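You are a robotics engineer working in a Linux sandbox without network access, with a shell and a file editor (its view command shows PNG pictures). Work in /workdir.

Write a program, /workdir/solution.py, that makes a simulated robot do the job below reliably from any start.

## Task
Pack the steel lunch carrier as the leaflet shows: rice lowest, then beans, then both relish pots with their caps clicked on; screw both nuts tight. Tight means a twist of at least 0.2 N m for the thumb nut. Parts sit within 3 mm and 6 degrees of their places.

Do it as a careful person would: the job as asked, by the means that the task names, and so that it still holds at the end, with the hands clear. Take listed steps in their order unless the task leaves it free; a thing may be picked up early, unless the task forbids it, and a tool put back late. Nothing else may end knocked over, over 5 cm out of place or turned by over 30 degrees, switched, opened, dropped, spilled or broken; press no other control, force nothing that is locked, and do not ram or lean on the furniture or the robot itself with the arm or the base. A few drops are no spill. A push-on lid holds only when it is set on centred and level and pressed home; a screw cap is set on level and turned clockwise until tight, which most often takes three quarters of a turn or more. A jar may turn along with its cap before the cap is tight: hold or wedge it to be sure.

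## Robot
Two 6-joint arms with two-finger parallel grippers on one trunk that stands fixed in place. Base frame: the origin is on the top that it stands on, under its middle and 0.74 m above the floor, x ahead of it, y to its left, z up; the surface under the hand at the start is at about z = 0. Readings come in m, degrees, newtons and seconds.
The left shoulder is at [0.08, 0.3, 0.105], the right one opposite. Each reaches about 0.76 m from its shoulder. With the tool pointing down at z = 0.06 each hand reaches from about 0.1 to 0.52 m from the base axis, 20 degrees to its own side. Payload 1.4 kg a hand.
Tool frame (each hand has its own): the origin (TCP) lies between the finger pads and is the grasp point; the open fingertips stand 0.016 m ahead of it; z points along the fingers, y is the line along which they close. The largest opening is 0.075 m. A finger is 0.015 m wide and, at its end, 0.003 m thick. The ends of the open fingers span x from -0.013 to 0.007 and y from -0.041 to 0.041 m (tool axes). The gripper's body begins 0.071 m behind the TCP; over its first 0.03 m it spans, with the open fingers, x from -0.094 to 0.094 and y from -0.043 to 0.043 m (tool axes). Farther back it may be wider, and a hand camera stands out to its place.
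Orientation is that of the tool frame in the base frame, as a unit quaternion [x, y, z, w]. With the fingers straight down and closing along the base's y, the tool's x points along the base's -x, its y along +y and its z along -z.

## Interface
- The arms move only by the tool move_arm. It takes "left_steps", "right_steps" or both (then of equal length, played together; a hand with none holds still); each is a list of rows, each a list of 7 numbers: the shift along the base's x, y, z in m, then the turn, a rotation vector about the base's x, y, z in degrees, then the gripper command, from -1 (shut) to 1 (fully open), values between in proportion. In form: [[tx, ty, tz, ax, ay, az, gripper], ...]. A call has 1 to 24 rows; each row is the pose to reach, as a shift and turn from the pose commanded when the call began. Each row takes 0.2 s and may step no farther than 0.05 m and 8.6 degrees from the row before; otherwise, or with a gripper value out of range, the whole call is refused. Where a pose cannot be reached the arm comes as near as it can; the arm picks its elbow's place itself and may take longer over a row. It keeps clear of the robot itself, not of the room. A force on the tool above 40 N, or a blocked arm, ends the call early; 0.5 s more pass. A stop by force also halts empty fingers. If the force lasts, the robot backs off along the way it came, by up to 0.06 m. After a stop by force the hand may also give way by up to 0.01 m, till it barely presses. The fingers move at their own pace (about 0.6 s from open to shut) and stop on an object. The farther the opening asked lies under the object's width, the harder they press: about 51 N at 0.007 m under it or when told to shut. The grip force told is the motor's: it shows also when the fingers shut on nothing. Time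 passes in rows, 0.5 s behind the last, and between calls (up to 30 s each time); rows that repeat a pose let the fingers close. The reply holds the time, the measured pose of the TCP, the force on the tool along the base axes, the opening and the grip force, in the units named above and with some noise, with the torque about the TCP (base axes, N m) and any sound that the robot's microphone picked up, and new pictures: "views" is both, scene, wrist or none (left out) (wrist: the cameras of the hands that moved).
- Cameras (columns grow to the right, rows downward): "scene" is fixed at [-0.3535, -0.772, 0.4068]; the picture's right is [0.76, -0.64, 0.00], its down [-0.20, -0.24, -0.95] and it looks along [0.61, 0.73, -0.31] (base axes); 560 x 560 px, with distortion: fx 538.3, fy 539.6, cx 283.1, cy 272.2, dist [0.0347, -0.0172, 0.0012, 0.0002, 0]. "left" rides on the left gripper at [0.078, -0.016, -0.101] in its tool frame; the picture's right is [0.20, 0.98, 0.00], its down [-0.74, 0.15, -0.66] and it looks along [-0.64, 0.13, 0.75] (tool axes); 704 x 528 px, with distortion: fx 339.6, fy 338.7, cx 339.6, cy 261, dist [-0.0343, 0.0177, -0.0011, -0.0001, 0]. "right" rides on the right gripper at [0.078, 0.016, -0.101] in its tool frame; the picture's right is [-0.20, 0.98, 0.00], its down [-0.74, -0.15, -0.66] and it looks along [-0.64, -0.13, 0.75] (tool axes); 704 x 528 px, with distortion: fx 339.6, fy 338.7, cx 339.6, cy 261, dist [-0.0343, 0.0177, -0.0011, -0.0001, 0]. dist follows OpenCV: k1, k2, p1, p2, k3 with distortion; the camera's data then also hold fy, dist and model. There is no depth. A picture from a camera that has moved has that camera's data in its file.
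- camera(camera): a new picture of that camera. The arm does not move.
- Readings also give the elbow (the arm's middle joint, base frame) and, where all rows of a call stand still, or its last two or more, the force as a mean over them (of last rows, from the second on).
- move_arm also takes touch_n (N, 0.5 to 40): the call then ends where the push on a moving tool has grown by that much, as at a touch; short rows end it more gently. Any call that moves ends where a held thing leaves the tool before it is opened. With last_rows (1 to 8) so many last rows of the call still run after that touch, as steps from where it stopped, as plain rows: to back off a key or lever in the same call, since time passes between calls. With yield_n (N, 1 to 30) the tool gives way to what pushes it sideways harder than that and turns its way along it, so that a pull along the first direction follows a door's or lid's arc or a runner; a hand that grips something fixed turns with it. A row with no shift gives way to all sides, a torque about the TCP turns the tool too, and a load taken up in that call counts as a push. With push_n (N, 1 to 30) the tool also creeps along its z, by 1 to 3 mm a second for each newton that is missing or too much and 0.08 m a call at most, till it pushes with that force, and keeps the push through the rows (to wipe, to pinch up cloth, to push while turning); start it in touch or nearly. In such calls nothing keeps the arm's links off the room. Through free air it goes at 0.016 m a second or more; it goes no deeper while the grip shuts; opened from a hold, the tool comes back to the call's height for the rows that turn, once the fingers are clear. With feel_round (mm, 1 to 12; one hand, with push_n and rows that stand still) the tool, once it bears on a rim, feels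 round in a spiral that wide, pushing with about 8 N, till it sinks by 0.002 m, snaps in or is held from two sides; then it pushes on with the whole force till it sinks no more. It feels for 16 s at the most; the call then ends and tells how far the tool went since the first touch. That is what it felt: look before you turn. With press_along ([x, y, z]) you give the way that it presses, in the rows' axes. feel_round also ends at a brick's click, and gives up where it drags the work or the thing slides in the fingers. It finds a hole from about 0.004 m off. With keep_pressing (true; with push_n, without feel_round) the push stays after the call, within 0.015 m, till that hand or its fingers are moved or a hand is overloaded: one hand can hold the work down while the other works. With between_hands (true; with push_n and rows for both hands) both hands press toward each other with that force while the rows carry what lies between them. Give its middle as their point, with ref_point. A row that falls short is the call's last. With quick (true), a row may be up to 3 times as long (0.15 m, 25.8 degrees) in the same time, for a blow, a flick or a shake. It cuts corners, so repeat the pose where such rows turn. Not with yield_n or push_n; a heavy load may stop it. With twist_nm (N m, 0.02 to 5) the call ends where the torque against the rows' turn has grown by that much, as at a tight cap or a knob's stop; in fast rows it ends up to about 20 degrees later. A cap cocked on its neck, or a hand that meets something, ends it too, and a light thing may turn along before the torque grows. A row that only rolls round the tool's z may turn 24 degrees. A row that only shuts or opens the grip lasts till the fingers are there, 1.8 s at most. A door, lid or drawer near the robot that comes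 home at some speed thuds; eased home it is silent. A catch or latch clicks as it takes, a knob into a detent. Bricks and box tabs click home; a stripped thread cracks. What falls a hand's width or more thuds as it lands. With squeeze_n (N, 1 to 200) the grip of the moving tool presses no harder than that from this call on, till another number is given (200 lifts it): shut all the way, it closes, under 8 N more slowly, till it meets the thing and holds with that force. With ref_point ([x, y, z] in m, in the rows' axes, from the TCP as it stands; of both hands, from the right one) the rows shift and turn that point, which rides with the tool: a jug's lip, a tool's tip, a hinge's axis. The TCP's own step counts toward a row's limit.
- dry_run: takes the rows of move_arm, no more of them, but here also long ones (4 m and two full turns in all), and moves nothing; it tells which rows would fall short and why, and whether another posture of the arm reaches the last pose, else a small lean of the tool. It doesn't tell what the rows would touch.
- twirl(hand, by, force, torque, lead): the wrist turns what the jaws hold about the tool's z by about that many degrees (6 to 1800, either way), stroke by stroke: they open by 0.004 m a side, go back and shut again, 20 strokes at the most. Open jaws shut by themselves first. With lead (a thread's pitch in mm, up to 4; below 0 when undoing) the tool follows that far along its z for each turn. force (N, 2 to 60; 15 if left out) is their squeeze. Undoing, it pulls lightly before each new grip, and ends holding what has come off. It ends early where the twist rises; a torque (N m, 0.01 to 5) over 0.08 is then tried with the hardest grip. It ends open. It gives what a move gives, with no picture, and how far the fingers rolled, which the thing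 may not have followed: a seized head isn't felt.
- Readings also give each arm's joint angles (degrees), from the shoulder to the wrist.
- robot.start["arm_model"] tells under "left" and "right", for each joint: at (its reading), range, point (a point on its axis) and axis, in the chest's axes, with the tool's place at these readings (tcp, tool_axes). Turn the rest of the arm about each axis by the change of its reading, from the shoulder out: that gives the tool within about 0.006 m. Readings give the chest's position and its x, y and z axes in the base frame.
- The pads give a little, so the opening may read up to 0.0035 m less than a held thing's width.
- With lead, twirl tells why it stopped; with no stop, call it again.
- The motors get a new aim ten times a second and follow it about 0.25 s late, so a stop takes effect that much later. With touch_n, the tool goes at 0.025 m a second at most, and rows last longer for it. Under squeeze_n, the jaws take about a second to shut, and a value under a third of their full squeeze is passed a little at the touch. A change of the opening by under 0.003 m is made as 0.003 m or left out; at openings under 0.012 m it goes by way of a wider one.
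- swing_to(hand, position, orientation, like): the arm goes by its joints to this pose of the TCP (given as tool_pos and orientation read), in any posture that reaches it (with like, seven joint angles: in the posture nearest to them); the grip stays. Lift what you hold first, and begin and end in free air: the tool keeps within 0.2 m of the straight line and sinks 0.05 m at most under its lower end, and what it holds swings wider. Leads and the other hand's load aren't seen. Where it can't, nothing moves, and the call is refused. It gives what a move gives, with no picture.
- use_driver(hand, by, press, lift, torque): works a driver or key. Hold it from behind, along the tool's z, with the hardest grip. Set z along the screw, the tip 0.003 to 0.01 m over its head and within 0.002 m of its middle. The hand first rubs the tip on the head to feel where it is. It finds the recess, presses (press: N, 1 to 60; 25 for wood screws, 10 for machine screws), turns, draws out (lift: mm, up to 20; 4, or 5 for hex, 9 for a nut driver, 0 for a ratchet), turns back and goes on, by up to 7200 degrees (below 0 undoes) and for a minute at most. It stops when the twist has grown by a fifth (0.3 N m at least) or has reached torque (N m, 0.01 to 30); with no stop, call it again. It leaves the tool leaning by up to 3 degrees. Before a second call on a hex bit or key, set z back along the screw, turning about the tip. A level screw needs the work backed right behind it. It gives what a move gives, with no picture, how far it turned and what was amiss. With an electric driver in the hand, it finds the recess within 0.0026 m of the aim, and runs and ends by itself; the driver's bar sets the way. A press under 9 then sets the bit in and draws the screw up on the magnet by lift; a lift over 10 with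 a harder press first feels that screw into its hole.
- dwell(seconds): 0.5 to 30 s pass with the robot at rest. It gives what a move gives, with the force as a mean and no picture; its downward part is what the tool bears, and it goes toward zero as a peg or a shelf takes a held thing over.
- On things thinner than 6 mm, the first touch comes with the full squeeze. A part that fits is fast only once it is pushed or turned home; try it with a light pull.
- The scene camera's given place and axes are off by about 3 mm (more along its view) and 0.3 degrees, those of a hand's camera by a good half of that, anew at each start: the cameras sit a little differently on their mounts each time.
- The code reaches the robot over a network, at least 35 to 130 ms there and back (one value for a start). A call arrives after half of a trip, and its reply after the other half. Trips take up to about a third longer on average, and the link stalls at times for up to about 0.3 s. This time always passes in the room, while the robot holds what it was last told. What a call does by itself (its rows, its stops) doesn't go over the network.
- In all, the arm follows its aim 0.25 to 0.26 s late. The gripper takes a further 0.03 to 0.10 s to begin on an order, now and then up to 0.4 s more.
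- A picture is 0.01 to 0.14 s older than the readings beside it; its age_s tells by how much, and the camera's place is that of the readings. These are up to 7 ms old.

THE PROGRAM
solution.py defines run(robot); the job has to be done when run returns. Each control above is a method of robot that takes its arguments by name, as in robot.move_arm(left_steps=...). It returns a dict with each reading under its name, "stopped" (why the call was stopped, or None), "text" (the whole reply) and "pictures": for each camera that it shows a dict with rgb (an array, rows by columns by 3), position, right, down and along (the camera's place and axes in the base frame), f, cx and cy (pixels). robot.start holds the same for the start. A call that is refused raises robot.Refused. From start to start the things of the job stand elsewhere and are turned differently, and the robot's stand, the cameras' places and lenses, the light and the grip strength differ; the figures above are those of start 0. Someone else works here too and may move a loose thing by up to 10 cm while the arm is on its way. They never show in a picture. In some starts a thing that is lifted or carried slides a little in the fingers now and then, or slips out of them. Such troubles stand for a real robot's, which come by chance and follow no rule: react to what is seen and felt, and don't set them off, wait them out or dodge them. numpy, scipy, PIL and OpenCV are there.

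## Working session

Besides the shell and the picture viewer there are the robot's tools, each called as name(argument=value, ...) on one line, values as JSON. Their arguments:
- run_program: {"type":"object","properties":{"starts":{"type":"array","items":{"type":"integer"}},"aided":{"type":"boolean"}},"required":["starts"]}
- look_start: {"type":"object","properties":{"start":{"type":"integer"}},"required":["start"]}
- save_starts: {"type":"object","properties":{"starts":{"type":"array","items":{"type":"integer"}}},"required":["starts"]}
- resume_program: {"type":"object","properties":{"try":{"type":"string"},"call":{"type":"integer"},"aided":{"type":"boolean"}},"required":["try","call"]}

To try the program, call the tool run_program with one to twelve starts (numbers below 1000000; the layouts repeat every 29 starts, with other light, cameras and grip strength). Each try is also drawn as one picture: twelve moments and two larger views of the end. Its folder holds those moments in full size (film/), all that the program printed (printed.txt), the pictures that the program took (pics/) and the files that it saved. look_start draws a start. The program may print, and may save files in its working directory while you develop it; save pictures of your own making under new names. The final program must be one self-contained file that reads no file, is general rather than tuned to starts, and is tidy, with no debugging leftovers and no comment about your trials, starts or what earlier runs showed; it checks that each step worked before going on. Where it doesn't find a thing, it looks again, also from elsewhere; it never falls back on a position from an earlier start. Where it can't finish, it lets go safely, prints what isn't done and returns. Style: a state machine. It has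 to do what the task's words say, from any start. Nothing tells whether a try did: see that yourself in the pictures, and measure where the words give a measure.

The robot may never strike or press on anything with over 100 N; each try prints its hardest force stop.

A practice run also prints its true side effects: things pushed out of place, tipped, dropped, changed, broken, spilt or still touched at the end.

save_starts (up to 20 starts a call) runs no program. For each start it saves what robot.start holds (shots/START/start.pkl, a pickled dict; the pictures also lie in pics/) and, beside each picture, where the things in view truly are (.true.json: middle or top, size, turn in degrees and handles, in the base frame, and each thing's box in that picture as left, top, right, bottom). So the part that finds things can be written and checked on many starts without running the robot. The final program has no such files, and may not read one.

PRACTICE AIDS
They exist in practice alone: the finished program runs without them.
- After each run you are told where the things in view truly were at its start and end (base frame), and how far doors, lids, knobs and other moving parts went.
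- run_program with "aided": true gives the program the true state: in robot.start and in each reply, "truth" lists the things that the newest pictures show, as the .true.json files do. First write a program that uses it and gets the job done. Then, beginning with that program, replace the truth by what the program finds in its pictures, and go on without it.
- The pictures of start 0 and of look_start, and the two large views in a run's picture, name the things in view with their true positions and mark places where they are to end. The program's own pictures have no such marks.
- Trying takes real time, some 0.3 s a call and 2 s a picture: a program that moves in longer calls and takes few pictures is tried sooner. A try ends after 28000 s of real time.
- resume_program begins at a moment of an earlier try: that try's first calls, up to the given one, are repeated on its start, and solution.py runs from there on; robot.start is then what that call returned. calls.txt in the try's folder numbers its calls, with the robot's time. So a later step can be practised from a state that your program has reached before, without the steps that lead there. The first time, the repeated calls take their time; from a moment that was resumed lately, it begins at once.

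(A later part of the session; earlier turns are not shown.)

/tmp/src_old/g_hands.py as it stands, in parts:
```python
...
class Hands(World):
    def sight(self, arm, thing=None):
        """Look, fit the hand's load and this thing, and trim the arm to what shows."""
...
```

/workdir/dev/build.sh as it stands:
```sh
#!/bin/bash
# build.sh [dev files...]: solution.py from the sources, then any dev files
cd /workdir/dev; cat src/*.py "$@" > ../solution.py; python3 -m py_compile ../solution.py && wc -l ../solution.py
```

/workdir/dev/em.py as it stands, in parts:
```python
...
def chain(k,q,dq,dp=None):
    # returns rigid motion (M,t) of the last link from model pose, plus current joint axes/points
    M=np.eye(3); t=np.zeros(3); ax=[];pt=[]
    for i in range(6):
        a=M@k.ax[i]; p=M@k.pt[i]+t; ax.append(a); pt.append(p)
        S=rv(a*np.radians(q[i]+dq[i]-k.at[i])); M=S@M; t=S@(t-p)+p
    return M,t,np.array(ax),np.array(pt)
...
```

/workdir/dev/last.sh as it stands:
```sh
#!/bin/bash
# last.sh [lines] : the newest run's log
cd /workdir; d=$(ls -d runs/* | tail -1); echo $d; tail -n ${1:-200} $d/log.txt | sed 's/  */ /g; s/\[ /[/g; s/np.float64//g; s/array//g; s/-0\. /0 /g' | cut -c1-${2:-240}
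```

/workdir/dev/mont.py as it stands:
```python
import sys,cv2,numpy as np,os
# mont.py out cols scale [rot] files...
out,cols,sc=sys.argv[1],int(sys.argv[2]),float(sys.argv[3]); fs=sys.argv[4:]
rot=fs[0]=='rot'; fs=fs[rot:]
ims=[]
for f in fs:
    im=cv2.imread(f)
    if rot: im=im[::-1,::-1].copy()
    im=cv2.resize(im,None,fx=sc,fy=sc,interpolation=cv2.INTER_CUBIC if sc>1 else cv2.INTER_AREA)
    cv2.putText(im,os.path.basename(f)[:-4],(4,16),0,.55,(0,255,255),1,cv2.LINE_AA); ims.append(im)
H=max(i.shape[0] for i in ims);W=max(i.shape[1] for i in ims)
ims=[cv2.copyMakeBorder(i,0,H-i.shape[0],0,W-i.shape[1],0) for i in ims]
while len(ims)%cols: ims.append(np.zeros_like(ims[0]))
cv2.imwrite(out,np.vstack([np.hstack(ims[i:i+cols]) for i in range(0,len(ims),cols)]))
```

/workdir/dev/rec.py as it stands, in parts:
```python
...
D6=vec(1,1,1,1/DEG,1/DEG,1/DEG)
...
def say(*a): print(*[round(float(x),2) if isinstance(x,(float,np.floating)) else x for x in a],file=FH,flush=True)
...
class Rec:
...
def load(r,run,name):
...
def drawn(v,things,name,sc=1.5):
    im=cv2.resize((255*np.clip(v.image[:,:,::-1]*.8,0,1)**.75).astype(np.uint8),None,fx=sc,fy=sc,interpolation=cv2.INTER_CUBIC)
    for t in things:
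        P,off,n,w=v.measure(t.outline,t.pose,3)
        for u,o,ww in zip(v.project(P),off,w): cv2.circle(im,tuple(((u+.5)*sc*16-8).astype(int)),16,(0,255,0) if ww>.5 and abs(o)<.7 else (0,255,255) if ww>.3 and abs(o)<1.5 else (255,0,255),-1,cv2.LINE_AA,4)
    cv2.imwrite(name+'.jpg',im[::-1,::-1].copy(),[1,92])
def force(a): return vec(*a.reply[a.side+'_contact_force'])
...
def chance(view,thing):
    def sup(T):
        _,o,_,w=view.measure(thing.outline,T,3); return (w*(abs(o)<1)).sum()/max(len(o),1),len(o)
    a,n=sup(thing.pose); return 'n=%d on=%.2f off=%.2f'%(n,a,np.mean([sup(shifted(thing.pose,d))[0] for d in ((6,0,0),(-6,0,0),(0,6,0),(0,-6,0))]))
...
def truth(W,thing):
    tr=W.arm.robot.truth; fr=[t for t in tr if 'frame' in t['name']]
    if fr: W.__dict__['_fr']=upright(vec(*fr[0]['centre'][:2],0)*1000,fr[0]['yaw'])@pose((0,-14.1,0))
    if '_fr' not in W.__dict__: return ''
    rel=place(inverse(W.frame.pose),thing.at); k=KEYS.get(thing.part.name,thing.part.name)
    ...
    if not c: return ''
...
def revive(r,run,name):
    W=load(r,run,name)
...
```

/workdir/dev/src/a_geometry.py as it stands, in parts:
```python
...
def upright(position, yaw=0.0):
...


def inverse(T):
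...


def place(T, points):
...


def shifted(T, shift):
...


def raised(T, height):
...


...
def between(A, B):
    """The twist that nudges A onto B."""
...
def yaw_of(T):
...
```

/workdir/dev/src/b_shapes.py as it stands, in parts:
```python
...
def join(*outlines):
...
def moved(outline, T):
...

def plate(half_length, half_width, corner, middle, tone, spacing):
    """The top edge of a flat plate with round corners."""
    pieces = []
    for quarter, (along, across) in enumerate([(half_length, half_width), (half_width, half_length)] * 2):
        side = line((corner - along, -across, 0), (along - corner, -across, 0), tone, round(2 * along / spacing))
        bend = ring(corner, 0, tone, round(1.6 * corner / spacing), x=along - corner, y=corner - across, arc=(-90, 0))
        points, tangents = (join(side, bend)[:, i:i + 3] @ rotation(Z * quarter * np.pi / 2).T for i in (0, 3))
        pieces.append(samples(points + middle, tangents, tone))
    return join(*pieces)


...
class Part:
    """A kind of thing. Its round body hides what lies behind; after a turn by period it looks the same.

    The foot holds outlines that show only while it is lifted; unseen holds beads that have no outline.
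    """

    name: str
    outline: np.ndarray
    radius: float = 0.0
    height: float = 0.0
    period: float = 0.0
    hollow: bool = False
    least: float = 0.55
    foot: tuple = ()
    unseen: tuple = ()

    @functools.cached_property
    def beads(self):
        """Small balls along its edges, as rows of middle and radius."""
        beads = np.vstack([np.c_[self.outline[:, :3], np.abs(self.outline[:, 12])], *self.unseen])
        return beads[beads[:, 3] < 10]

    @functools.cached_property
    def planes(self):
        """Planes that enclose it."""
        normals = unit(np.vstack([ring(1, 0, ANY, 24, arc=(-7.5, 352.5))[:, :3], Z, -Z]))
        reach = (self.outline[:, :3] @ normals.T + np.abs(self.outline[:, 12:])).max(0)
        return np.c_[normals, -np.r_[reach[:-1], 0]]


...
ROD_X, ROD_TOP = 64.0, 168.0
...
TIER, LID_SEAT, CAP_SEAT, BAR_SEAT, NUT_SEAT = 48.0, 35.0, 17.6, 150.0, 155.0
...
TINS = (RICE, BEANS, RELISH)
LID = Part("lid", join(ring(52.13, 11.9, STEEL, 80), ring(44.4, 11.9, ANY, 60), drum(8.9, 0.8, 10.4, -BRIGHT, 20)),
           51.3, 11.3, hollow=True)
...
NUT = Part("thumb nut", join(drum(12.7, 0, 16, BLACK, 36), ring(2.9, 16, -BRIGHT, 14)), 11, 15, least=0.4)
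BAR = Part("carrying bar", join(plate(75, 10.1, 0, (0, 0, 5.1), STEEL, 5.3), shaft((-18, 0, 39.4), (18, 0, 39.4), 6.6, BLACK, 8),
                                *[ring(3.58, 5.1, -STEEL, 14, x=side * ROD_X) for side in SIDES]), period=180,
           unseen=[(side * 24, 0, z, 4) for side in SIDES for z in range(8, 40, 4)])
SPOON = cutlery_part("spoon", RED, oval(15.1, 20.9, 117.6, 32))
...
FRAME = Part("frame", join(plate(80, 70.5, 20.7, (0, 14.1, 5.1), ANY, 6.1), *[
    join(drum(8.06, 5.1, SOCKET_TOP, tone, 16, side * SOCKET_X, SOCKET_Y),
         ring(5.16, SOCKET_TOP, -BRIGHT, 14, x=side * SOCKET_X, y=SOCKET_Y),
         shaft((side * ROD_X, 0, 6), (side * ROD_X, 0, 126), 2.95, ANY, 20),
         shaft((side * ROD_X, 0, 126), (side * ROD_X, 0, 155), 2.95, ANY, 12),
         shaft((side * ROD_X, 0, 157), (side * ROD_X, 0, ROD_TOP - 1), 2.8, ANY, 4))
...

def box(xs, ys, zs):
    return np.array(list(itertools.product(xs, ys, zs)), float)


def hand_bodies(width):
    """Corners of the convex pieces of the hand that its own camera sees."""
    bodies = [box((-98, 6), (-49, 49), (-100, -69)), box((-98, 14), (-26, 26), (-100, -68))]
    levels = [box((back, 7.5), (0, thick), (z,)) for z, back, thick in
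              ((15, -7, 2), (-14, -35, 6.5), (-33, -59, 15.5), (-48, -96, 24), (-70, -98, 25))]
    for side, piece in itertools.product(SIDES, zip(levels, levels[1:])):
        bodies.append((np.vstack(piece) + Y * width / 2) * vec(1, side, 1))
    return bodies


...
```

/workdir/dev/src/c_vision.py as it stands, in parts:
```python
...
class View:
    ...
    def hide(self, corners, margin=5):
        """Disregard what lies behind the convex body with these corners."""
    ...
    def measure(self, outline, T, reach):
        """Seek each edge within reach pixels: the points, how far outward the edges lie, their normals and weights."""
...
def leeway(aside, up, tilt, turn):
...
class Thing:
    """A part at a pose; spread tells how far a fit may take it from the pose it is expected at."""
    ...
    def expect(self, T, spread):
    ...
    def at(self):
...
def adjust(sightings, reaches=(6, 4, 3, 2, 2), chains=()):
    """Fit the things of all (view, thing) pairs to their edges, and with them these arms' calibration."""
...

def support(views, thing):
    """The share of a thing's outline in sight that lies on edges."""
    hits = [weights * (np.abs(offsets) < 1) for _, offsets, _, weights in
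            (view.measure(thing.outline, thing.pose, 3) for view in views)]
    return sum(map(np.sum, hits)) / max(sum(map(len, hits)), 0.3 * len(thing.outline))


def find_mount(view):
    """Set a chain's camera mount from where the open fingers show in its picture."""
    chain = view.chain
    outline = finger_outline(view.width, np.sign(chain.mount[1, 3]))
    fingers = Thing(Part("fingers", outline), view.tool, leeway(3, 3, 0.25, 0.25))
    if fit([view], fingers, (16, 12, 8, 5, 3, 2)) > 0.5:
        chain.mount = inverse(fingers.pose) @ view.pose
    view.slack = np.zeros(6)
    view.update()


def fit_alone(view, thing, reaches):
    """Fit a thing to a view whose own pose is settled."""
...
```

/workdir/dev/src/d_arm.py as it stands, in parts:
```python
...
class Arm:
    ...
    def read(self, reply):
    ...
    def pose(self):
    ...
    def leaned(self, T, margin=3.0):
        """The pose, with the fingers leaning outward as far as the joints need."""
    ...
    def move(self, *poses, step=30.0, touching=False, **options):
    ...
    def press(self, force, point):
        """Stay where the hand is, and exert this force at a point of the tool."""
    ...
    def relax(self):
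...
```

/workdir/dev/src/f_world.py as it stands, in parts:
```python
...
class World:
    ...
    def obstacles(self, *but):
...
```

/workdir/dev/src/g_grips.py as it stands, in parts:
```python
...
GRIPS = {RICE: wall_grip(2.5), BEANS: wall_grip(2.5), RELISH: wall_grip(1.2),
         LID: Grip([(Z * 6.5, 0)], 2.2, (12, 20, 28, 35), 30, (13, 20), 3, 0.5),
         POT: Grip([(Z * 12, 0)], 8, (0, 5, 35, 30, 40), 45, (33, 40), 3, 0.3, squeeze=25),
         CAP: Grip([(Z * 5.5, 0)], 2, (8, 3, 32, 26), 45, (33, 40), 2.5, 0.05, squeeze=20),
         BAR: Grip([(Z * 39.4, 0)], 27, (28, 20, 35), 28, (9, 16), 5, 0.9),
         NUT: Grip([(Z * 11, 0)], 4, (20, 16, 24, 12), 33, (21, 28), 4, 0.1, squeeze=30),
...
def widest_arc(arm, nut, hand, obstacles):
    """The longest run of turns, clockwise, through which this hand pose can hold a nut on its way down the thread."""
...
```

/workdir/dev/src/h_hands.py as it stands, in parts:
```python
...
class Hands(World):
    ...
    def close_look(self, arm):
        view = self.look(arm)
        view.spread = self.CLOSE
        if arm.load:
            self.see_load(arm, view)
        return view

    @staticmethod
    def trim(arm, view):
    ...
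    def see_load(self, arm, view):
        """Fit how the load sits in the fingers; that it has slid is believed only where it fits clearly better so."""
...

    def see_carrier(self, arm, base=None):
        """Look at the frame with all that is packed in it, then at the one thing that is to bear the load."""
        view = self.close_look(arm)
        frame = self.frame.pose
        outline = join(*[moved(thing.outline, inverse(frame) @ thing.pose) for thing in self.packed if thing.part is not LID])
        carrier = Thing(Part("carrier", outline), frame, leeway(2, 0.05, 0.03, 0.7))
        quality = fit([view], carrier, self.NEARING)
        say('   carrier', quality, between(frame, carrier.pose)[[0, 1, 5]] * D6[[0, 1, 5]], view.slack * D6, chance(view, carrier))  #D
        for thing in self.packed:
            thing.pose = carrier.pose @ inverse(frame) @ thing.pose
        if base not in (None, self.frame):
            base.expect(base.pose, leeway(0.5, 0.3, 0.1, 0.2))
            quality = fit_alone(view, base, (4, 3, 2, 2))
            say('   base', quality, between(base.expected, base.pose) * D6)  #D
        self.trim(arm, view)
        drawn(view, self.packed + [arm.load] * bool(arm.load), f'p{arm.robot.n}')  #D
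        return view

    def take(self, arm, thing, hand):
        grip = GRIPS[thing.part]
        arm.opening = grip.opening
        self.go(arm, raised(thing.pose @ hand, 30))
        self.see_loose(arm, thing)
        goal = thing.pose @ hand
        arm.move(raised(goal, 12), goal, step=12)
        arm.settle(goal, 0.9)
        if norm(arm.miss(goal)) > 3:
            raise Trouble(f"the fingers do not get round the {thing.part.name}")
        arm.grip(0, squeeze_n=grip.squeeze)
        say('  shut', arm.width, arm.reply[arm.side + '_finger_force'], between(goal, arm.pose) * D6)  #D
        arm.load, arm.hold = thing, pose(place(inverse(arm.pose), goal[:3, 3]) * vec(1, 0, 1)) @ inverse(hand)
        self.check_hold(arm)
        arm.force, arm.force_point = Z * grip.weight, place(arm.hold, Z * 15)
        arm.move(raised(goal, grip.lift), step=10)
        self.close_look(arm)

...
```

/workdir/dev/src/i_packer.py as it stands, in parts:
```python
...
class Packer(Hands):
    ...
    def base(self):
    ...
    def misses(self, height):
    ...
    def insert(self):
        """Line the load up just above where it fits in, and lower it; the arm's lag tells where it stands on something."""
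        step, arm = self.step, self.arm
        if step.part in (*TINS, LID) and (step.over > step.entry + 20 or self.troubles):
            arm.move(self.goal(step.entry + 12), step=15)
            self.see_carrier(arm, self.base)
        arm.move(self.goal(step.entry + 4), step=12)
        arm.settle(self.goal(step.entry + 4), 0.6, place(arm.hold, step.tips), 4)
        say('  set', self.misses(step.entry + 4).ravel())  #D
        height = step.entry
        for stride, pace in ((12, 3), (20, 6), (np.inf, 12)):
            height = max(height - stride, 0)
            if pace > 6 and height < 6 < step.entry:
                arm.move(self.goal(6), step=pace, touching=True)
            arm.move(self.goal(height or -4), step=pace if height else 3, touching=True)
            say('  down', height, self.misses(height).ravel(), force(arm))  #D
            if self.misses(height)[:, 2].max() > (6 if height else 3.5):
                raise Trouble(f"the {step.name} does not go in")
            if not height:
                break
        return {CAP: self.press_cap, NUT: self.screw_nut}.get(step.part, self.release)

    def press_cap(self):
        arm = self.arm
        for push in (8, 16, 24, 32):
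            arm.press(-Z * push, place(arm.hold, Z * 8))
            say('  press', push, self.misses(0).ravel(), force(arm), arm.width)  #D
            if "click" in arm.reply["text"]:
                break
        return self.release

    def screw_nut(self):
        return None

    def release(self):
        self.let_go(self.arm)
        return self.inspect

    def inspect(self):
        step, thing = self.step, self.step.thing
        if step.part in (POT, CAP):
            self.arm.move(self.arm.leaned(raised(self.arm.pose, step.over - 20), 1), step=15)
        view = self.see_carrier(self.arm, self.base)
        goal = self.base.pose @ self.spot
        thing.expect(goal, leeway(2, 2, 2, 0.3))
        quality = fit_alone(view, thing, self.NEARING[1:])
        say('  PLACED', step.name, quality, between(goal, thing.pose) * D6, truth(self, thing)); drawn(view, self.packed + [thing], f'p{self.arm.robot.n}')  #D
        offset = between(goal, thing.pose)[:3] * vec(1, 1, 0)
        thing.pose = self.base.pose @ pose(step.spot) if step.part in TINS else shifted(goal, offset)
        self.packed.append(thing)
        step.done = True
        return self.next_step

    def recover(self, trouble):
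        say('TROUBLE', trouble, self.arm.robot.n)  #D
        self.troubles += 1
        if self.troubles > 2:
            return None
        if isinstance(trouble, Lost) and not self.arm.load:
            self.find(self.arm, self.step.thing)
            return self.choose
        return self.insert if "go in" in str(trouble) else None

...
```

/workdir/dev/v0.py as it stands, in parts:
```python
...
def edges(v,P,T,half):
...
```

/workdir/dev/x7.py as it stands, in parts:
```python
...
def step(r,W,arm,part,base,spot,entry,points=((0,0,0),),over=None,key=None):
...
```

View /tmp/m.png

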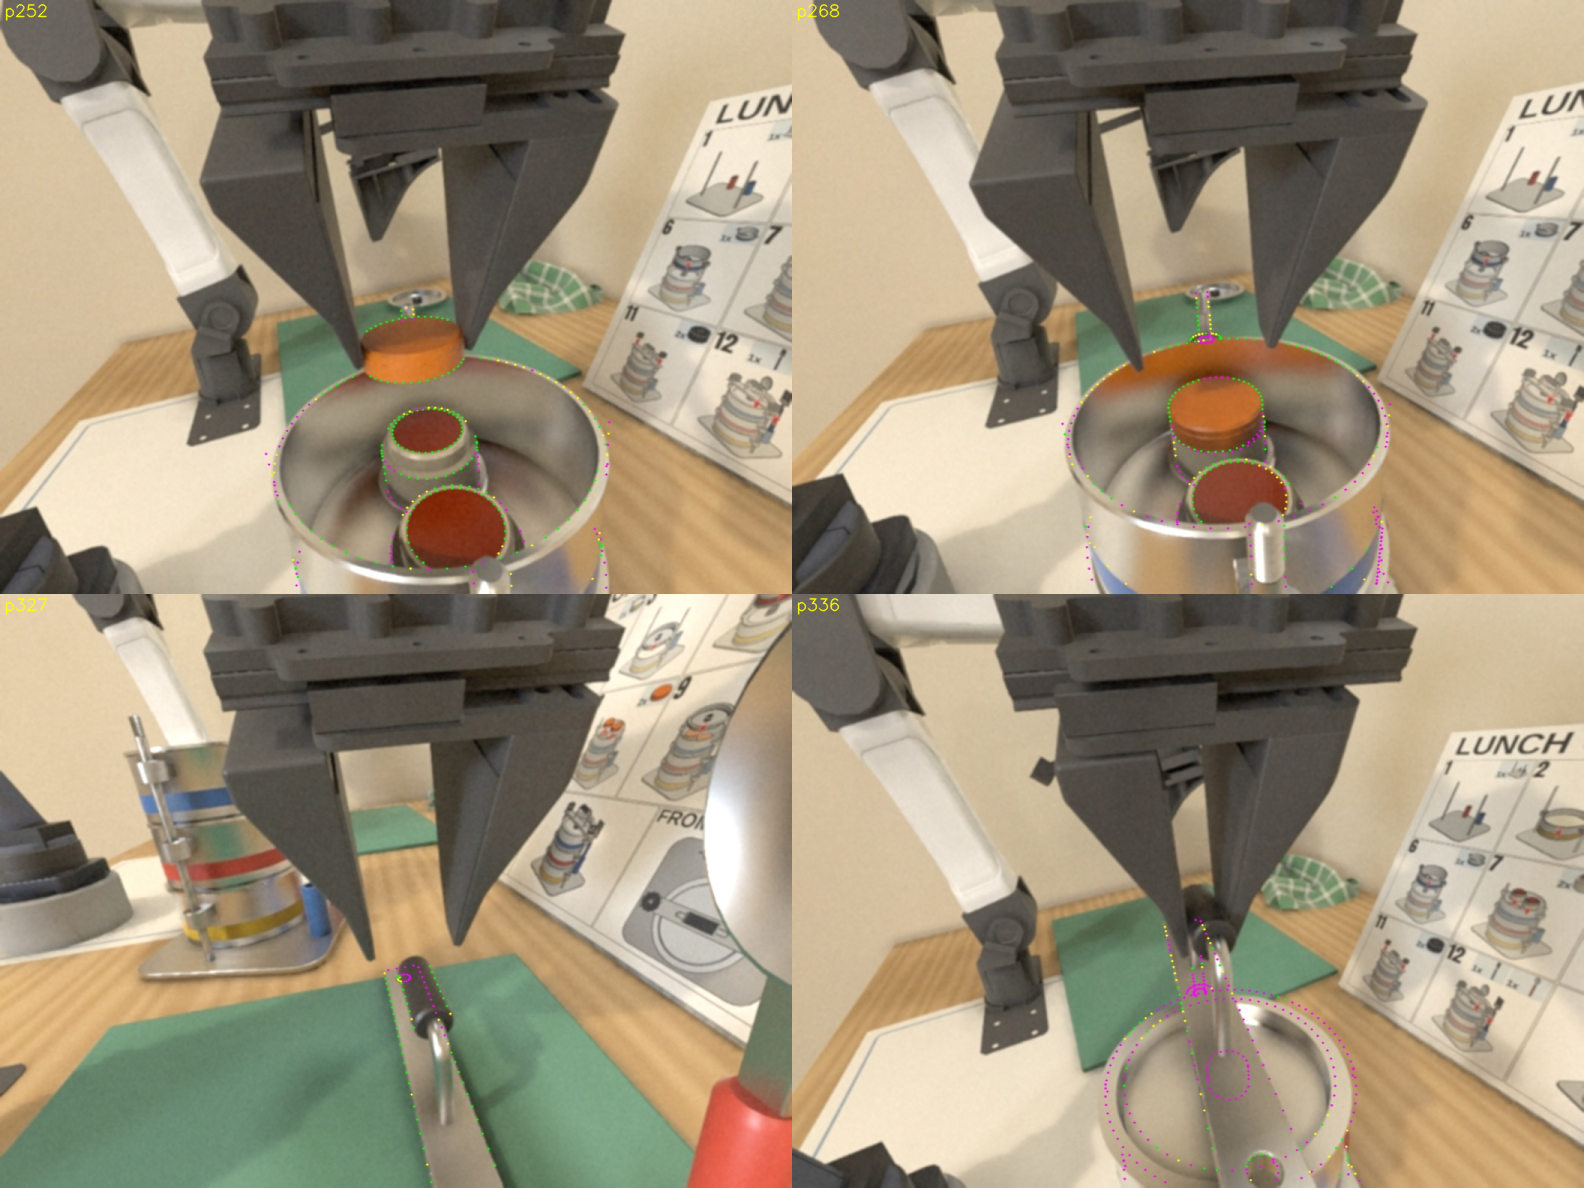

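```bash
cd /workdir/dev; python3 - <<'E'
p='src/b_shapes.py'; s=open(p).read()
s=s.replace('''    The foot holds outlines that show only while it is lifted; unseen holds beads that have no outline.
''','''    The foot holds outlines that show only while it is lifted; unseen holds beads that have no outline;
    screens are the corners of its other pieces that hide things.
''')
s=s.replace('''    unseen: tuple = ()
''','''    unseen: tuple = ()
    screens: tuple = ()
''')
s=s.replace('''for z in range(8, 40, 4)])''','''for z in range(8, 40, 4)],
           screens=(box((-75, 75), (-10, 10), (0, 5)), box((-27, 27), (-4, 4), (5, 44))))''')
a=s.index('def box('); b=s.index('def hand_bodies')
bx=s[a:b]; s=s[:a]+s[b:]
s=s.replace('def plate(',bx+'def plate(')
open(p,'w').write(s)

p='src/h_hands.py'; s=open(p).read()
s=s.replace('''            self.see_load(arm, view)
        return view''','''            self.see_load(arm, view)
            for corners in arm.load.part.screens:
                view.hide(place(arm.load.pose, corners), 3)
        return view''')
a=s.index('    def see_carrier'); b=s.index('    def take(')
s=s[:a]+'''    def carrier(self, spread):
        """The frame with all that is packed in it, as one thing."""
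        top = max(thing.at[2] for thing in self.packed if thing.part in (FRAME, *TINS))
        shown = [thing for thing in self.packed if thing.part is not LID or thing.at[2] > top]
        outline = join(*[moved(thing.outline, inverse(self.frame.pose) @ thing.pose) for thing in shown])
        return Thing(Part("carrier", outline), self.frame.pose, spread)

    def move_carrier(self, T):
        shift = T @ inverse(self.frame.pose)
        for thing in self.packed:
            thing.pose = shift @ thing.pose

    def see_carrier(self, arm, base=None):
        """Look at the carrier, then at the one thing in it that is to bear the load."""
        first, fits = self.close_look(arm), []
        for spread, bonus in ((leeway(0.7, 0.05, 0.03, 0.2), 12), (leeway(4, 0.05, 0.03, 4), 0)):
            view, carrier = copy.copy(first), self.carrier(spread)
            adjust([(view, carrier)], self.NEARING)
            hits, count = tally([view], carrier)
            fits.append((hits + bonus * (1 + count / 250), view, carrier))
            say('   carrier', hits, count, between(self.frame.pose, carrier.pose)[[0, 1, 5]] * D6[[0, 1, 5]], view.slack * D6, chance(view, carrier))  #D
        _, view, carrier = max(fits, key=lambda option: option[0])
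        self.move_carrier(carrier.pose)
        if base not in (None, self.frame):
            base.expect(base.pose, leeway(0.5, 0.3, 0.1, 0.2))
            quality = fit_alone(view, base, (4, 3, 2, 2))
            say('   base', quality, between(base.expected, base.pose) * D6)  #D
        self.trim(arm, view)
        drawn(view, self.packed + [arm.load] * bool(arm.load), f'p{arm.robot.n}')  #D
        return view

'''+s[b:]
open(p,'w').write(s)

p='src/c_vision.py'; s=open(p).read()
a=s.index('def support('); b=s.index('def find_mount')
s=s[:a]+'''def tally(views, thing):
    """How many samples of a thing's outline lie on edges, and how many are in sight."""
    hits = [weights * (np.abs(offsets) < 1) for _, offsets, _, weights in
            (view.measure(thing.outline, thing.pose, 3) for view in views)]
    return sum(map(np.sum, hits)), sum(map(len, hits))


def support(views, thing):
    """The share of a thing's outline in sight that lies on edges."""
    hits, count = tally(views, thing)
    return hits / max(count, 0.3 * len(thing.outline))


'''+s[b:]
open(p,'w').write(s)

p='src/i_packer.py'; s=open(p).read()
s=s.replace('''        if step.part in (*TINS, LID) and (step.over > step.entry + 20 or self.troubles):
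            arm.move(self.goal(step.entry + 12), step=15)
            self.see_carrier(arm, self.base)
''','''        if step.part in (*TINS, LID) and (step.over > step.entry + 20 or self.troubles):
            arm.move(self.goal(step.entry + 12), step=15)
            self.see_carrier(arm, self.base)
        if step.part is BAR:
            goal = self.goal(step.over)
            arm.move(goal, arm.leaned(shifted(goal, goal[:3, 1] * np.sign(arm.chain.mount[1, 3]) * -22 + np.cross(goal[:3, 1], Z) * -20)), step=15)
            self.see_carrier(arm, self.base)
            arm.move(self.goal(step.over - 3), step=12)
''')
a=s.index('    def press_cap'); b=s.index('    def release')
s=s[:a]+'''    def press_cap(self):
        arm = self.arm
        arm.grip(0, squeeze_n=45)
        for push in range(10, 39, 4):
            arm.press(-Z * push, place(arm.hold, Z * 8))
            say('  press', push, self.misses(0).ravel(), force(arm), arm.width)  #D
            if "snap" in arm.reply.get("heard", ""):
                break
        return self.release

    def screw_nut(self):
        arm, nut, side = self.arm, self.step.thing, self.arm.side
        hand, grip = inverse(arm.hold), GRIPS[NUT]
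        spot = self.frame.pose @ pose(self.step.spot)
        yaws = [yaw_of(T) for T in widest_arc(arm, raised(spot, NUT_SEAT - ROD_TOP), hand, self.obstacles(nut, self.frame))]
        height = 0
        say('arc', yaws[0], yaws[-1], len(yaws))
        def hands(yaws):
            return [upright(place(self.frame.pose, self.step.spot) + Z * height, yaw) @ hand for yaw in yaws]
        arm.press(-Z * 4, place(arm.hold, Z * 8))
        say('  pressed', self.misses(0), force(arm), truth(self, nut))
        for stroke in range(50):
            path = hands(yaws)
            ok = arm.move(*path[1:], touching=True, twist_nm=0.25)
            say('  stroke', stroke, ok, between(path[-1], arm.pose) * D6, force(arm), arm.reply[side + '_torque'], arm.width)
            if stroke == 0:
                arm.press(Z * 3, place(arm.hold, Z * 8))
                say('  pull', between(path[-1], arm.pose) * D6, force(arm))
            arm.relax()
            arm.grip(grip.opening)
            arm.load = None
            if stroke % 3 == 0 or not ok:
                view = self.see_carrier(arm)
                nut.outline = NUT.outline
                nut.expect(raised(self.frame.pose @ pose(self.step.spot), height), leeway(0.5, 3, 0.5, 0.1))
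                quality = fit_alone(view, nut, self.NEARING)
                say('  NUT', quality, between(nut.expected, nut.pose) * D6, nut.at[2], truth(self, nut)); drawn(view, [nut], f'n{arm.robot.n}')
                height = nut.at[2] - spot[2, 3]
            if not ok and stroke > 1:
                return None
            arm.move(*hands(yaws)[::-1])
            arm.grip(0, squeeze_n=grip.squeeze)
        return None

'''+s[b:]
open(p,'w').write(s)
E
cat > x10.py <<'E'
def run(robot):
    r=Rec(robot); W=revive(r,'028','s10')
    W.run(W.next_step)
E
./build.sh rec.py x10.py
```

```text
1639 ../solution.py
```

resume_program(try="028_start3", call=323, aided=true)

```text
start 3: the program ran to its end; ended at 867 s after 182 calls; force stops 0; side effects: lunch handle is still touched; picture: runs/029_start3/film.png
truly, at the start (base frame, m): lunch carrier frame middle [0.196, -0.071, 0.084], turned -105.0 degrees; rice tin middle [0.205, 0.314, 0.031], turned 0.0 degrees; dished tin lid middle [0.363, 0.444, 0.015], turned 180.0 degrees; bean tin middle [0.205, 0.184, 0.031], turned 0.0 degrees; dished tin lid middle [0.363, 0.314, 0.015], turned 180.0 degrees; relish tin middle [0.205, 0.444, 0.031], turned 0.0 degrees; dished tin lid middle [0.363, 0.184, 0.015], turned 180.0 degrees; relish pot middle [0.163, -0.226, 0.02], turned 179.0 degrees; relish pot middle [0.162, -0.294, 0.02], turned 179.0 degrees; carrying bar middle [0.292, -0.273, 0.032], turned -91.0 degrees; red lunch spoon middle [0.321, -0.363, 0.078], turned -91.0 degrees; blue lunch fork middle [0.321, -0.413, 0.077], turned -91.0 degrees; relish pot cap middle [0.231, -0.227, 0.013], turned 179.0 degrees; thumb nut middle [0.161, -0.401, 0.016], turned 179.0 degrees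; relish pot cap middle [0.23, -0.295, 0.013], turned 179.0 degrees; thumb nut middle [0.229, -0.402, 0.016], turned 179.0 degrees
truly, at the end (base frame, m): lunch carrier frame middle [0.193, -0.075, 0.084], turned -96.0 degrees; rice tin middle [0.178, -0.074, 0.029], turned -96.0 degrees; dished tin lid middle [0.178, -0.073, 0.143], turned 96.0 degrees; bean tin middle [0.178, -0.074, 0.077], turned -96.0 degrees; dished tin lid middle [0.179, -0.074, 0.096], turned 133.0 degrees; relish tin middle [0.178, -0.074, 0.125], turned -96.0 degrees; dished tin lid middle [0.178, -0.075, 0.048], turned 178.0 degrees; carrying bar middle [0.178, -0.075, 0.173], turned -96.0 degrees; red lunch spoon middle [0.321, -0.363, 0.078], turned -91.0 degrees; blue lunch fork middle [0.321, -0.413, 0.077], turned -91.0 degrees; thumb nut middle [0.185, -0.01, 0.164], turned -81.0 degrees; large green board middle [0.275, 0.314, 0.004], turned -90.0 degrees; green checked napkin middle [0.552, 0.398, 0.02], its own corners [[0.562, 0.414, 0.001], [0.458, 0.465, 0.001], [0.479, 0.312, 0.001], [0.632, 0.33, 0.011]], 27% lying open; lunch carrier leaflet middle [0.514, -0.105, 0.133], turned -88.0 degrees; small green board middle [0.247, -0.317, 0.019], turned -91.0 degrees
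```

```bash
cd /workdir/dev; ./last.sh 220 200 | grep -v '^>'
```

```text
runs/029_start3
== state s10 at call 323
===== carrying bar
 suited [(5.5, 28), (5.5, 20), (5.5, 35)]
 grasp carrying bar 8.61 [281.7 -271.17 7.93] pitch 28.0 yaw 89.15
 loose 0.63 [-0.1 0.21 0 0 0 -0.18] [0.02 -0.05 0.31 0.07 0.3 0. ]
 shut 13.3 50.7 [0.29 0.33 -0.41 0.08 -0.12 -0.38]
 load [0.72, 0.67] 2 [-0.31 -0.17 -0.21 0.16 -0.01 0.41] 13.3
 load [0.57, 0.46] 2 [-0.16 -0.01 0.02 -0.02 -0.03 -0.26] 13.3
 carrier 86.96 109 [0.12 -0.17 -0.02] [-0.55 0.78 -0.67 0.09 0.13 0.11] n=109 on=0.80 off=0.14
 carrier 96.24 134 [0.92 -1.09 -1.3 ] [-0.13 0.15 -0.57 0. 0.04 0.02] n=134 on=0.72 off=0.13
 load [0.57, 0.53] 2 [0 -0.04 0.01 0.01 -0.01 0.29] 13.3
 carrier 118.18 175 [-0.03 -0.07 0. ] [0.13 0.34 -0.31 -0.02 0.02 -0.01] n=175 on=0.68 off=0.18
 carrier 116.78 172 [0.03 -0.46 -1.25] [0 0.07 -0.38 -0.03 -0.08 0.01] n=172 on=0.68 off=0.17
 set [-0.35 -0.01 0.68 -0.33 -0.01 0.79]
 down 6.0 [0.46 -0.35 1.12 0.51 -0.36 1.46] [-0.2 0.2 -0.7]
 down 0 [0.42 1.17 2.51 0.69 1.06 5.47] [1.1 1.2 3.6]
TROUBLE the carrying bar does not go in 345
 load [0.57, 0.53] 2 [0.03 0.03 0.24 -0.1 -0.04 -0.07] 13.3
 carrier 114.73 178 [-0.06 -0.01 -0.06] [0.29 0.03 -0.59 0.07 0.09 0.1 ] n=178 on=0.64 off=0.17
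 carrier 123.38 179 [-0.16 -0.06 -1.27] [0.02 0.01 -0.68 0.09 0.1 0.01] n=179 on=0.69 off=0.17
 set [0.02 -0.01 -0.09 0.24 -0.06 0.36]
 down 6.0 [0.95 0.7 0.68 1.17 0.64 1.14] [0.7 2.1 -0.2]
 down 0 [1.74 2.13 -0.93 2.24 1.99 0.76] [0.7 0.3 1.6]
 carrier 98.8 200 [-0.04 -0.09 0 ] [0.17 0.43 -0.23 -0.04 -0.16 0.01] n=200 on=0.49 off=0.14
 carrier 102.04 203 [-0.29 -0.41 -1.67] [0.04 0.06 -0.21 -0.03 -0.1 0.01] n=203 on=0.50 off=0.13
 PLACED carrying bar 0.48 [0.88 -0.88 -0.35 -0.48 0.76 -0.18] ('TRUE', ([-1.5, 0.2, 150. ]), 0, 0)
== state s11 at call 358
===== left thumb nut
 suited [(5.5, 20), (5.5, 16), (5.5, 24), (5.5, 12)]
 # 359 dry_run None {'every row is in reach': ''}
 grasp thumb nut 8.85 [150.32 -399.41 7.95] pitch 20.0 yaw -78.47
 loose 0.63 [0.78 0.44 0 0 0. 0.05] [-0.19 -0.11 0.27 -0.08 0.02 -0.02]
 shut 25.6 29.2 [0.23 0.18 -0.8 0.56 0.19 0.14]
 load [0.69, 0.63] 2 [-0.1 -0.12 0.24 -0.04 -0.05 0 ] 25.6
 load [0.69, 0.42] 2 [0.02 -0.03 -0.02 0.02 0.04 0.01] 25.6
 carrier 101.57 335 [0.24 -0.08 -0.09] [-1.08 0.39 -0.44 -0.19 0.01 0.19] n=335 on=0.30 off=0.11
 carrier 105.57 346 [1.32 -0.4 -0.41] [-0.19 0.06 -0.42 -0.27 -0.03 0. ] n=346 on=0.31 off=0.11
 set [-0.3 -0.03 0.3 ]
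 down 0 [0.13 0.12 -4.44] [0.5 1.2 2. ]
arc 140.0 20.0 25
 pressed [[-0.26 -0.18 -7.84]] [-1.2 -0.7 1.4] ('TRUE', ([-64.3, -1.1, 162. ]), 142, 0)
 stroke 0 True [-1.08 0.53 -7.95 -0.98 1.33 -0.21] [0.6 -3. -1.8] [0.47, 0.11, -0.01] 25.6
 pull [-0.82 0.74 -7.27 -0.93 1.37 -0.32] [-1.2 -0.9 -2.5]
 carrier 194.07 436 [-0.18 0.14 -0.03] [0.84 -0.63 -0.53 -0.11 0.09 0.06] n=436 on=0.45 off=0.14
 carrier 195.48 441 [-0.94 0.67 -0.16] [0.13 -0.09 -0.58 -0.09 0.07 0 ] n=441 on=0.44 off=0.14
 NUT 0.3 [-0.03 -0.02 -2.61 -0.01 0.01 0 ] 165.39 ('TRUE', ([-64.3, -1.1, 161. ]), 21, 0)
 stroke 1 True [1.91 0.31 -1.43 -0.2 -0.26 0.24] [1.1 -0.5 -0.9] [0.02, 0.13, 0.08] 25.2
 stroke 2 True [1.66 0.44 0.51 -0.31 -0.51 0.33] [0.4 -1.5 0. ] [0.31, 0.06, 0.02] 25.2
 stroke 3 True [1.61 0.07 0.14 -0.14 -0.01 0.38] [1.3 -2.1 -1.2] [-0.04, 0.07, 0.07] 25.2
 carrier 179.35 407 [-0.13 0.11 -0.05] [0.59 -0.51 -0.87 0. 0.1 0.11] n=407 on=0.44 off=0.14
 carrier 181.79 408 [-0.67 0.45 -0.24] [0.09 -0.06 -0.91 0.02 0.08 0 ] n=408 on=0.45 off=0.14
 NUT 0.75 [-0.17 -0.34 -5.32 0.02 -0.01 0 ] 159.98 ('TRUE', ([-64.3, -1.1, 160. ]), 21, 0)
 stroke 4 True [1.36 0.34 -0.78 -0.1 -0.14 0.29] [-0.4 -2.7 -2.3] [0.15, 0.03, 0.06] 25.6
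 stroke 5 True [1.93 0.54 -0.29 0.17 -0.32 0.2 ] [1.3 -0.8 -1.8] [-0.27, -0.01, 0.06] 25.6
 stroke 6 True [1.6 0.74 0.35 0.02 -0.48 0.54] [0.7 1.3 0.6] [-0.37, -0.01, 0.08] 25.6
 carrier 180.45 387 [-0.21 0.13 0 ] [0.97 -0.61 -1.44 0.01 0.12 0 ] n=387 on=0.47 off=0.15
 carrier 186.32 391 [-1.1 0.66 -0.01] [0.16 -0.09 -1.43 0.02 0.14 0 ] n=391 on=0.48 off=0.15
 NUT 0.7 [0.01 -0.05 -1.22 -0.02 0.06 0 ] 158.45 ('TRUE', ([-64.3, -1.1, 159. ]), 25, 0)
 stroke 7 True [3.21 1.36 -1.6 0.27 -0.53 -0.24] [0.9 -2.1 -1.1] [0.22, 0.02, 0.06] 25.6
 stroke 8 True [2.75 0.88 -0.15 0.13 -0.57 -0.01] [0.2 -2.7 -0.1] [0.3, 0.04, 0.07] 25.6
 stroke 9 True [1.67 0.69 0.02 0.22 -0.32 -0.07] [0.9 -2.1 0.1] [0.28, 0.01, 0.03] 25.6
 carrier 170.1 369 [-0.51 0.2 0.03] [2.36 -0.9 -2.78 -0.19 0.43 -0.06] n=369 on=0.46 off=0.14
 carrier 174.17 392 [-2.61 1.12 0.13] [0.37 -0.16 -2.64 -0.16 0.5 0 ] n=392 on=0.44 off=0.15
 NUT 0.76 [-0.09 0.07 -0.78 -0.02 0.02 0. ] 156.74 ('TRUE', ([-63.6, 0.3, 158. ]), 21, 0)
 stroke 10 True [4.19 1.55 -0.22 0.16 -0.71 0.27] [1. -1.6 -0.1] [-0.03, -0.09, -0.01] 25.2
 stroke 11 True [4.31 1.94 0.47 0.44 -0.79 0.07] [0.1 -0.3 0. ] [0.2, -0.07, 0.09] 25.2
 stroke 12 True [4.7 2.32 0.04 0.53 -1.02 -0.27] [0.9 -2.2 0.2] [0.41, 0.03, 0.04] 25.2
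 carrier 100.53 314 [-1. 0.73 -0.03] [4.59 -3.37 -4.41 0.45 1.48 -0.01] n=314 on=0.32 off=0.15
 carrier 118.88 415 [-6.7 4.33 -0.95] [0.94 -0.61 -5.64 0.64 1.6 -0.01] n=415 on=0.29 off=0.16
 NUT 0.86 [-0.1 0.46 0.79 -0.04 0. 0. ] 154.72 ('TRUE', ([-63.3, -0.7, 157. ]), 19, 0)
 stroke 13 True [4.96 3.29 -0.21 0.65 -0.94 0.12] [1.5 -0.3 0.7] [-0.14, -0.05, 0.06] 25.6
 stroke 14 True [3.19 3.11 -0.59 0.65 -0.72 0.59] [2.1 -0.8 0.3] [0.16, -0.01, 0.07] 25.6
 stroke 15 True [1.67 3.08 -0.24 0.23 -0.35 0.05] [1.5 -0.2 -0.4] [0.19, 0.0, 0.06] 25.9
 carrier 54.72 325 [-0.54 0.54 0. ] [2.47 -2.49 -3.22 0.12 0.63 -0.11] n=325 on=0.17 off=0.14
 carrier 78.81 399 [-4.07 4.07 6.24] [0.57 -0.57 -5.36 0.4 0.65 -0.06] n=399 on=0.20 off=0.14
 NUT 0.0 [0. 0. 0. 0. 0. 0.] 146.44 ('TRUE', ([-64.3, -0.7, 156. ]), 32, 0)
 # 499 move_arm stopped in row 2 (right hand): the held thing left the tool; the commanded pose is now the measured one {'stopped in row 2 (right hand)': 'the held thing left the tool; the commanded p
 # 501 move_arm stopped in row 7 (right hand): the torque grew by the amount asked; the commanded pose is now the measured one {'stopped in row 7 (right hand)': 'the torque grew by the amount asked; t
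 stroke 16 False [-1.55 10.77 6.31 3.5 -2.74 91.36] [-0.2 -1.4 0.3] [0.12, 0.04, 0.06] 25.6
 carrier 7.54 110 [-0.3 0.05 -0.02] [1.39 -0.23 -1.57 -0.19 -0.35 0. ] n=110 on=0.07 off=0.07
 carrier 10.44 113 [-2.87 3.65 -3.02] [0.4 -0.51 -1.15 -0.23 -0.18 0.01] n=113 on=0.09 off=0.06
 NUT 0.0 [0. 0. 0. 0. 0. 0.] 123.14 ('TRUE', ([-63.8, -0.7, 156. ]), 15, 0)
```

```bash
cd /workdir/runs/029_start3; ls *.jpg | tr '\n' ' '; python3 ../../dev/mont.py /tmp/m.png 2 0.75 $(ls p*.jpg | sed -n '3p;5p;7p;9p') 2>&1 | tail -1
```

```text
n382.jpg n405.jpg n428.jpg n451.jpg n474.jpg n497.jpg n505.jpg p327.jpg p335.jpg p338.jpg p348.jpg p358.jpg p363.jpg p372.jpg p382.jpg p405.jpg p428.jpg p451.jpg p474.jpg p497.jpg p505.jpg 
```

View /tmp/m.png

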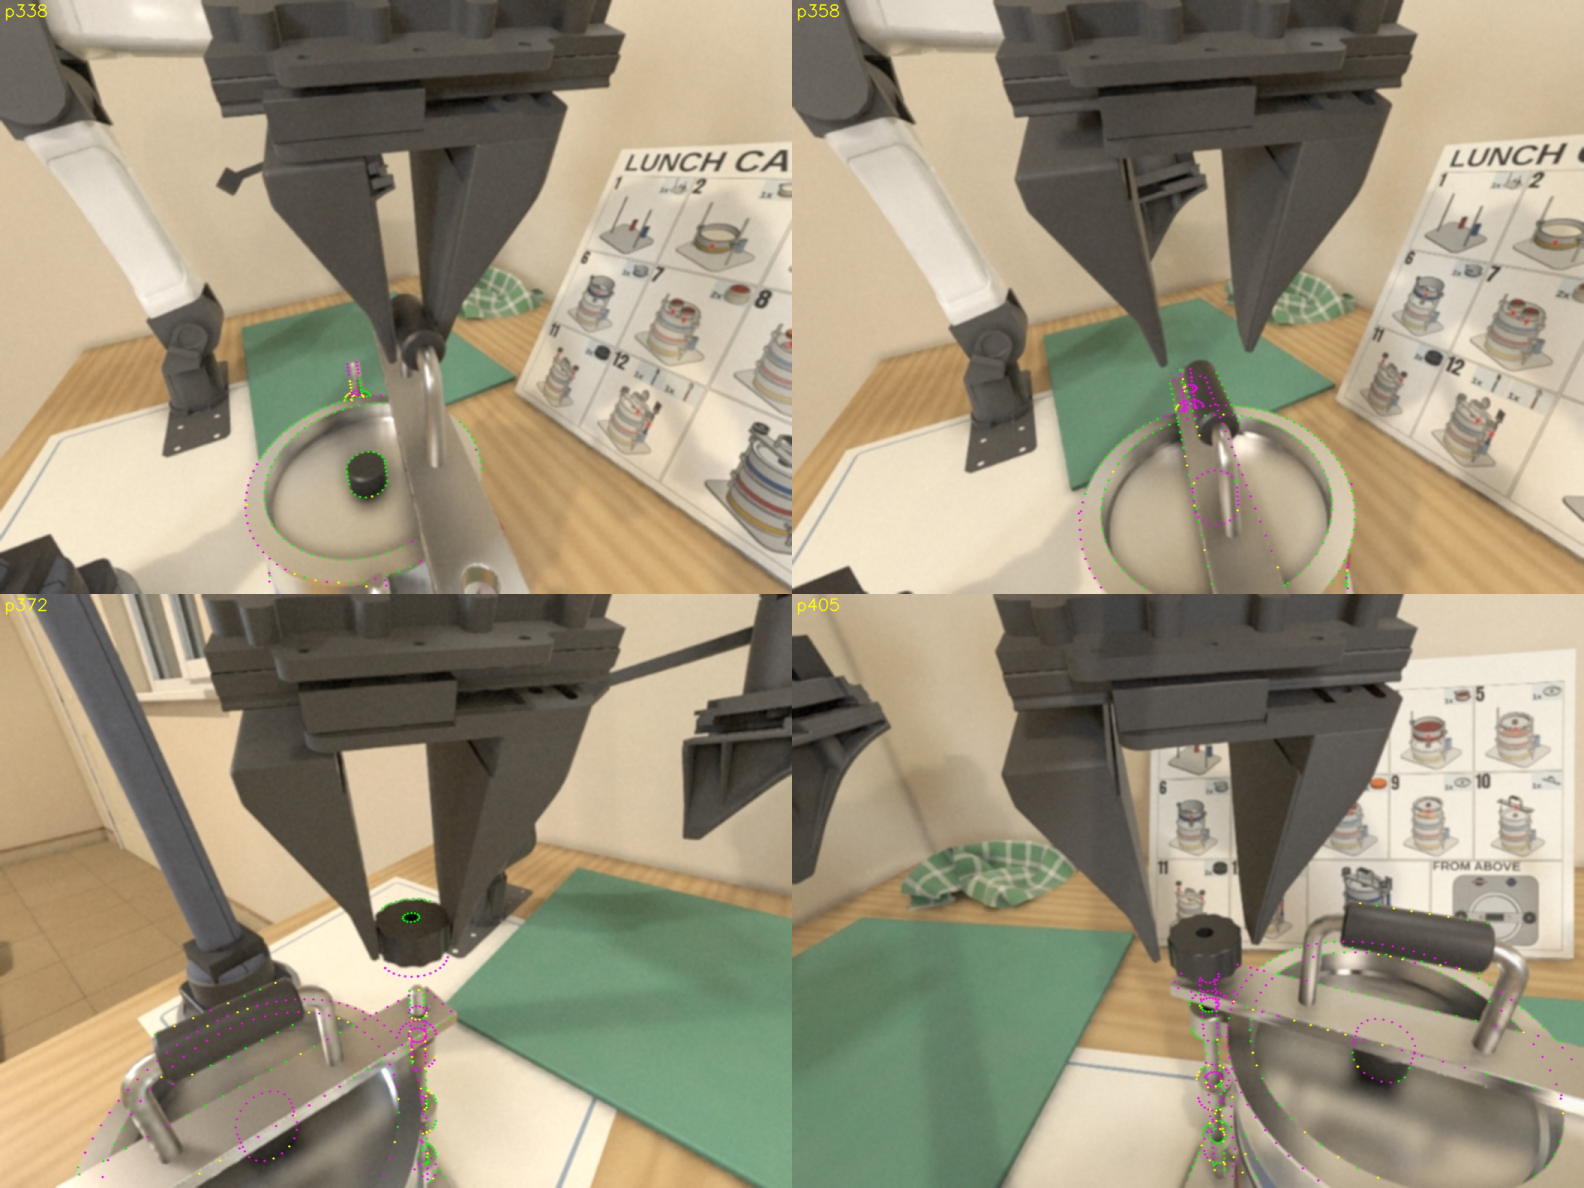

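```bash
cd /workdir/runs/029_start3; python3 - <<'E'
import cv2,numpy as np
ims=[]
for f,(x,y) in (('p363',(560,540)),('p372',(550,470)),('p382',(550,470)),('n405',(550,470)),('n428',(550,470)),('n451',(550,470))):
    im=cv2.imread(f+'.jpg'); c=im[y-100:y+100,x-100:x+100]; c=(255*(c/255.)**.6).astype(np.uint8); ims.append(cv2.resize(c,None,fx=2.4,fy=2.4,interpolation=cv2.INTER_CUBIC))
cv2.imwrite('/tmp/m.png',np.vstack([np.hstack(ims[:3]),np.hstack(ims[3:])]))
E
```

```text
(no output)
```

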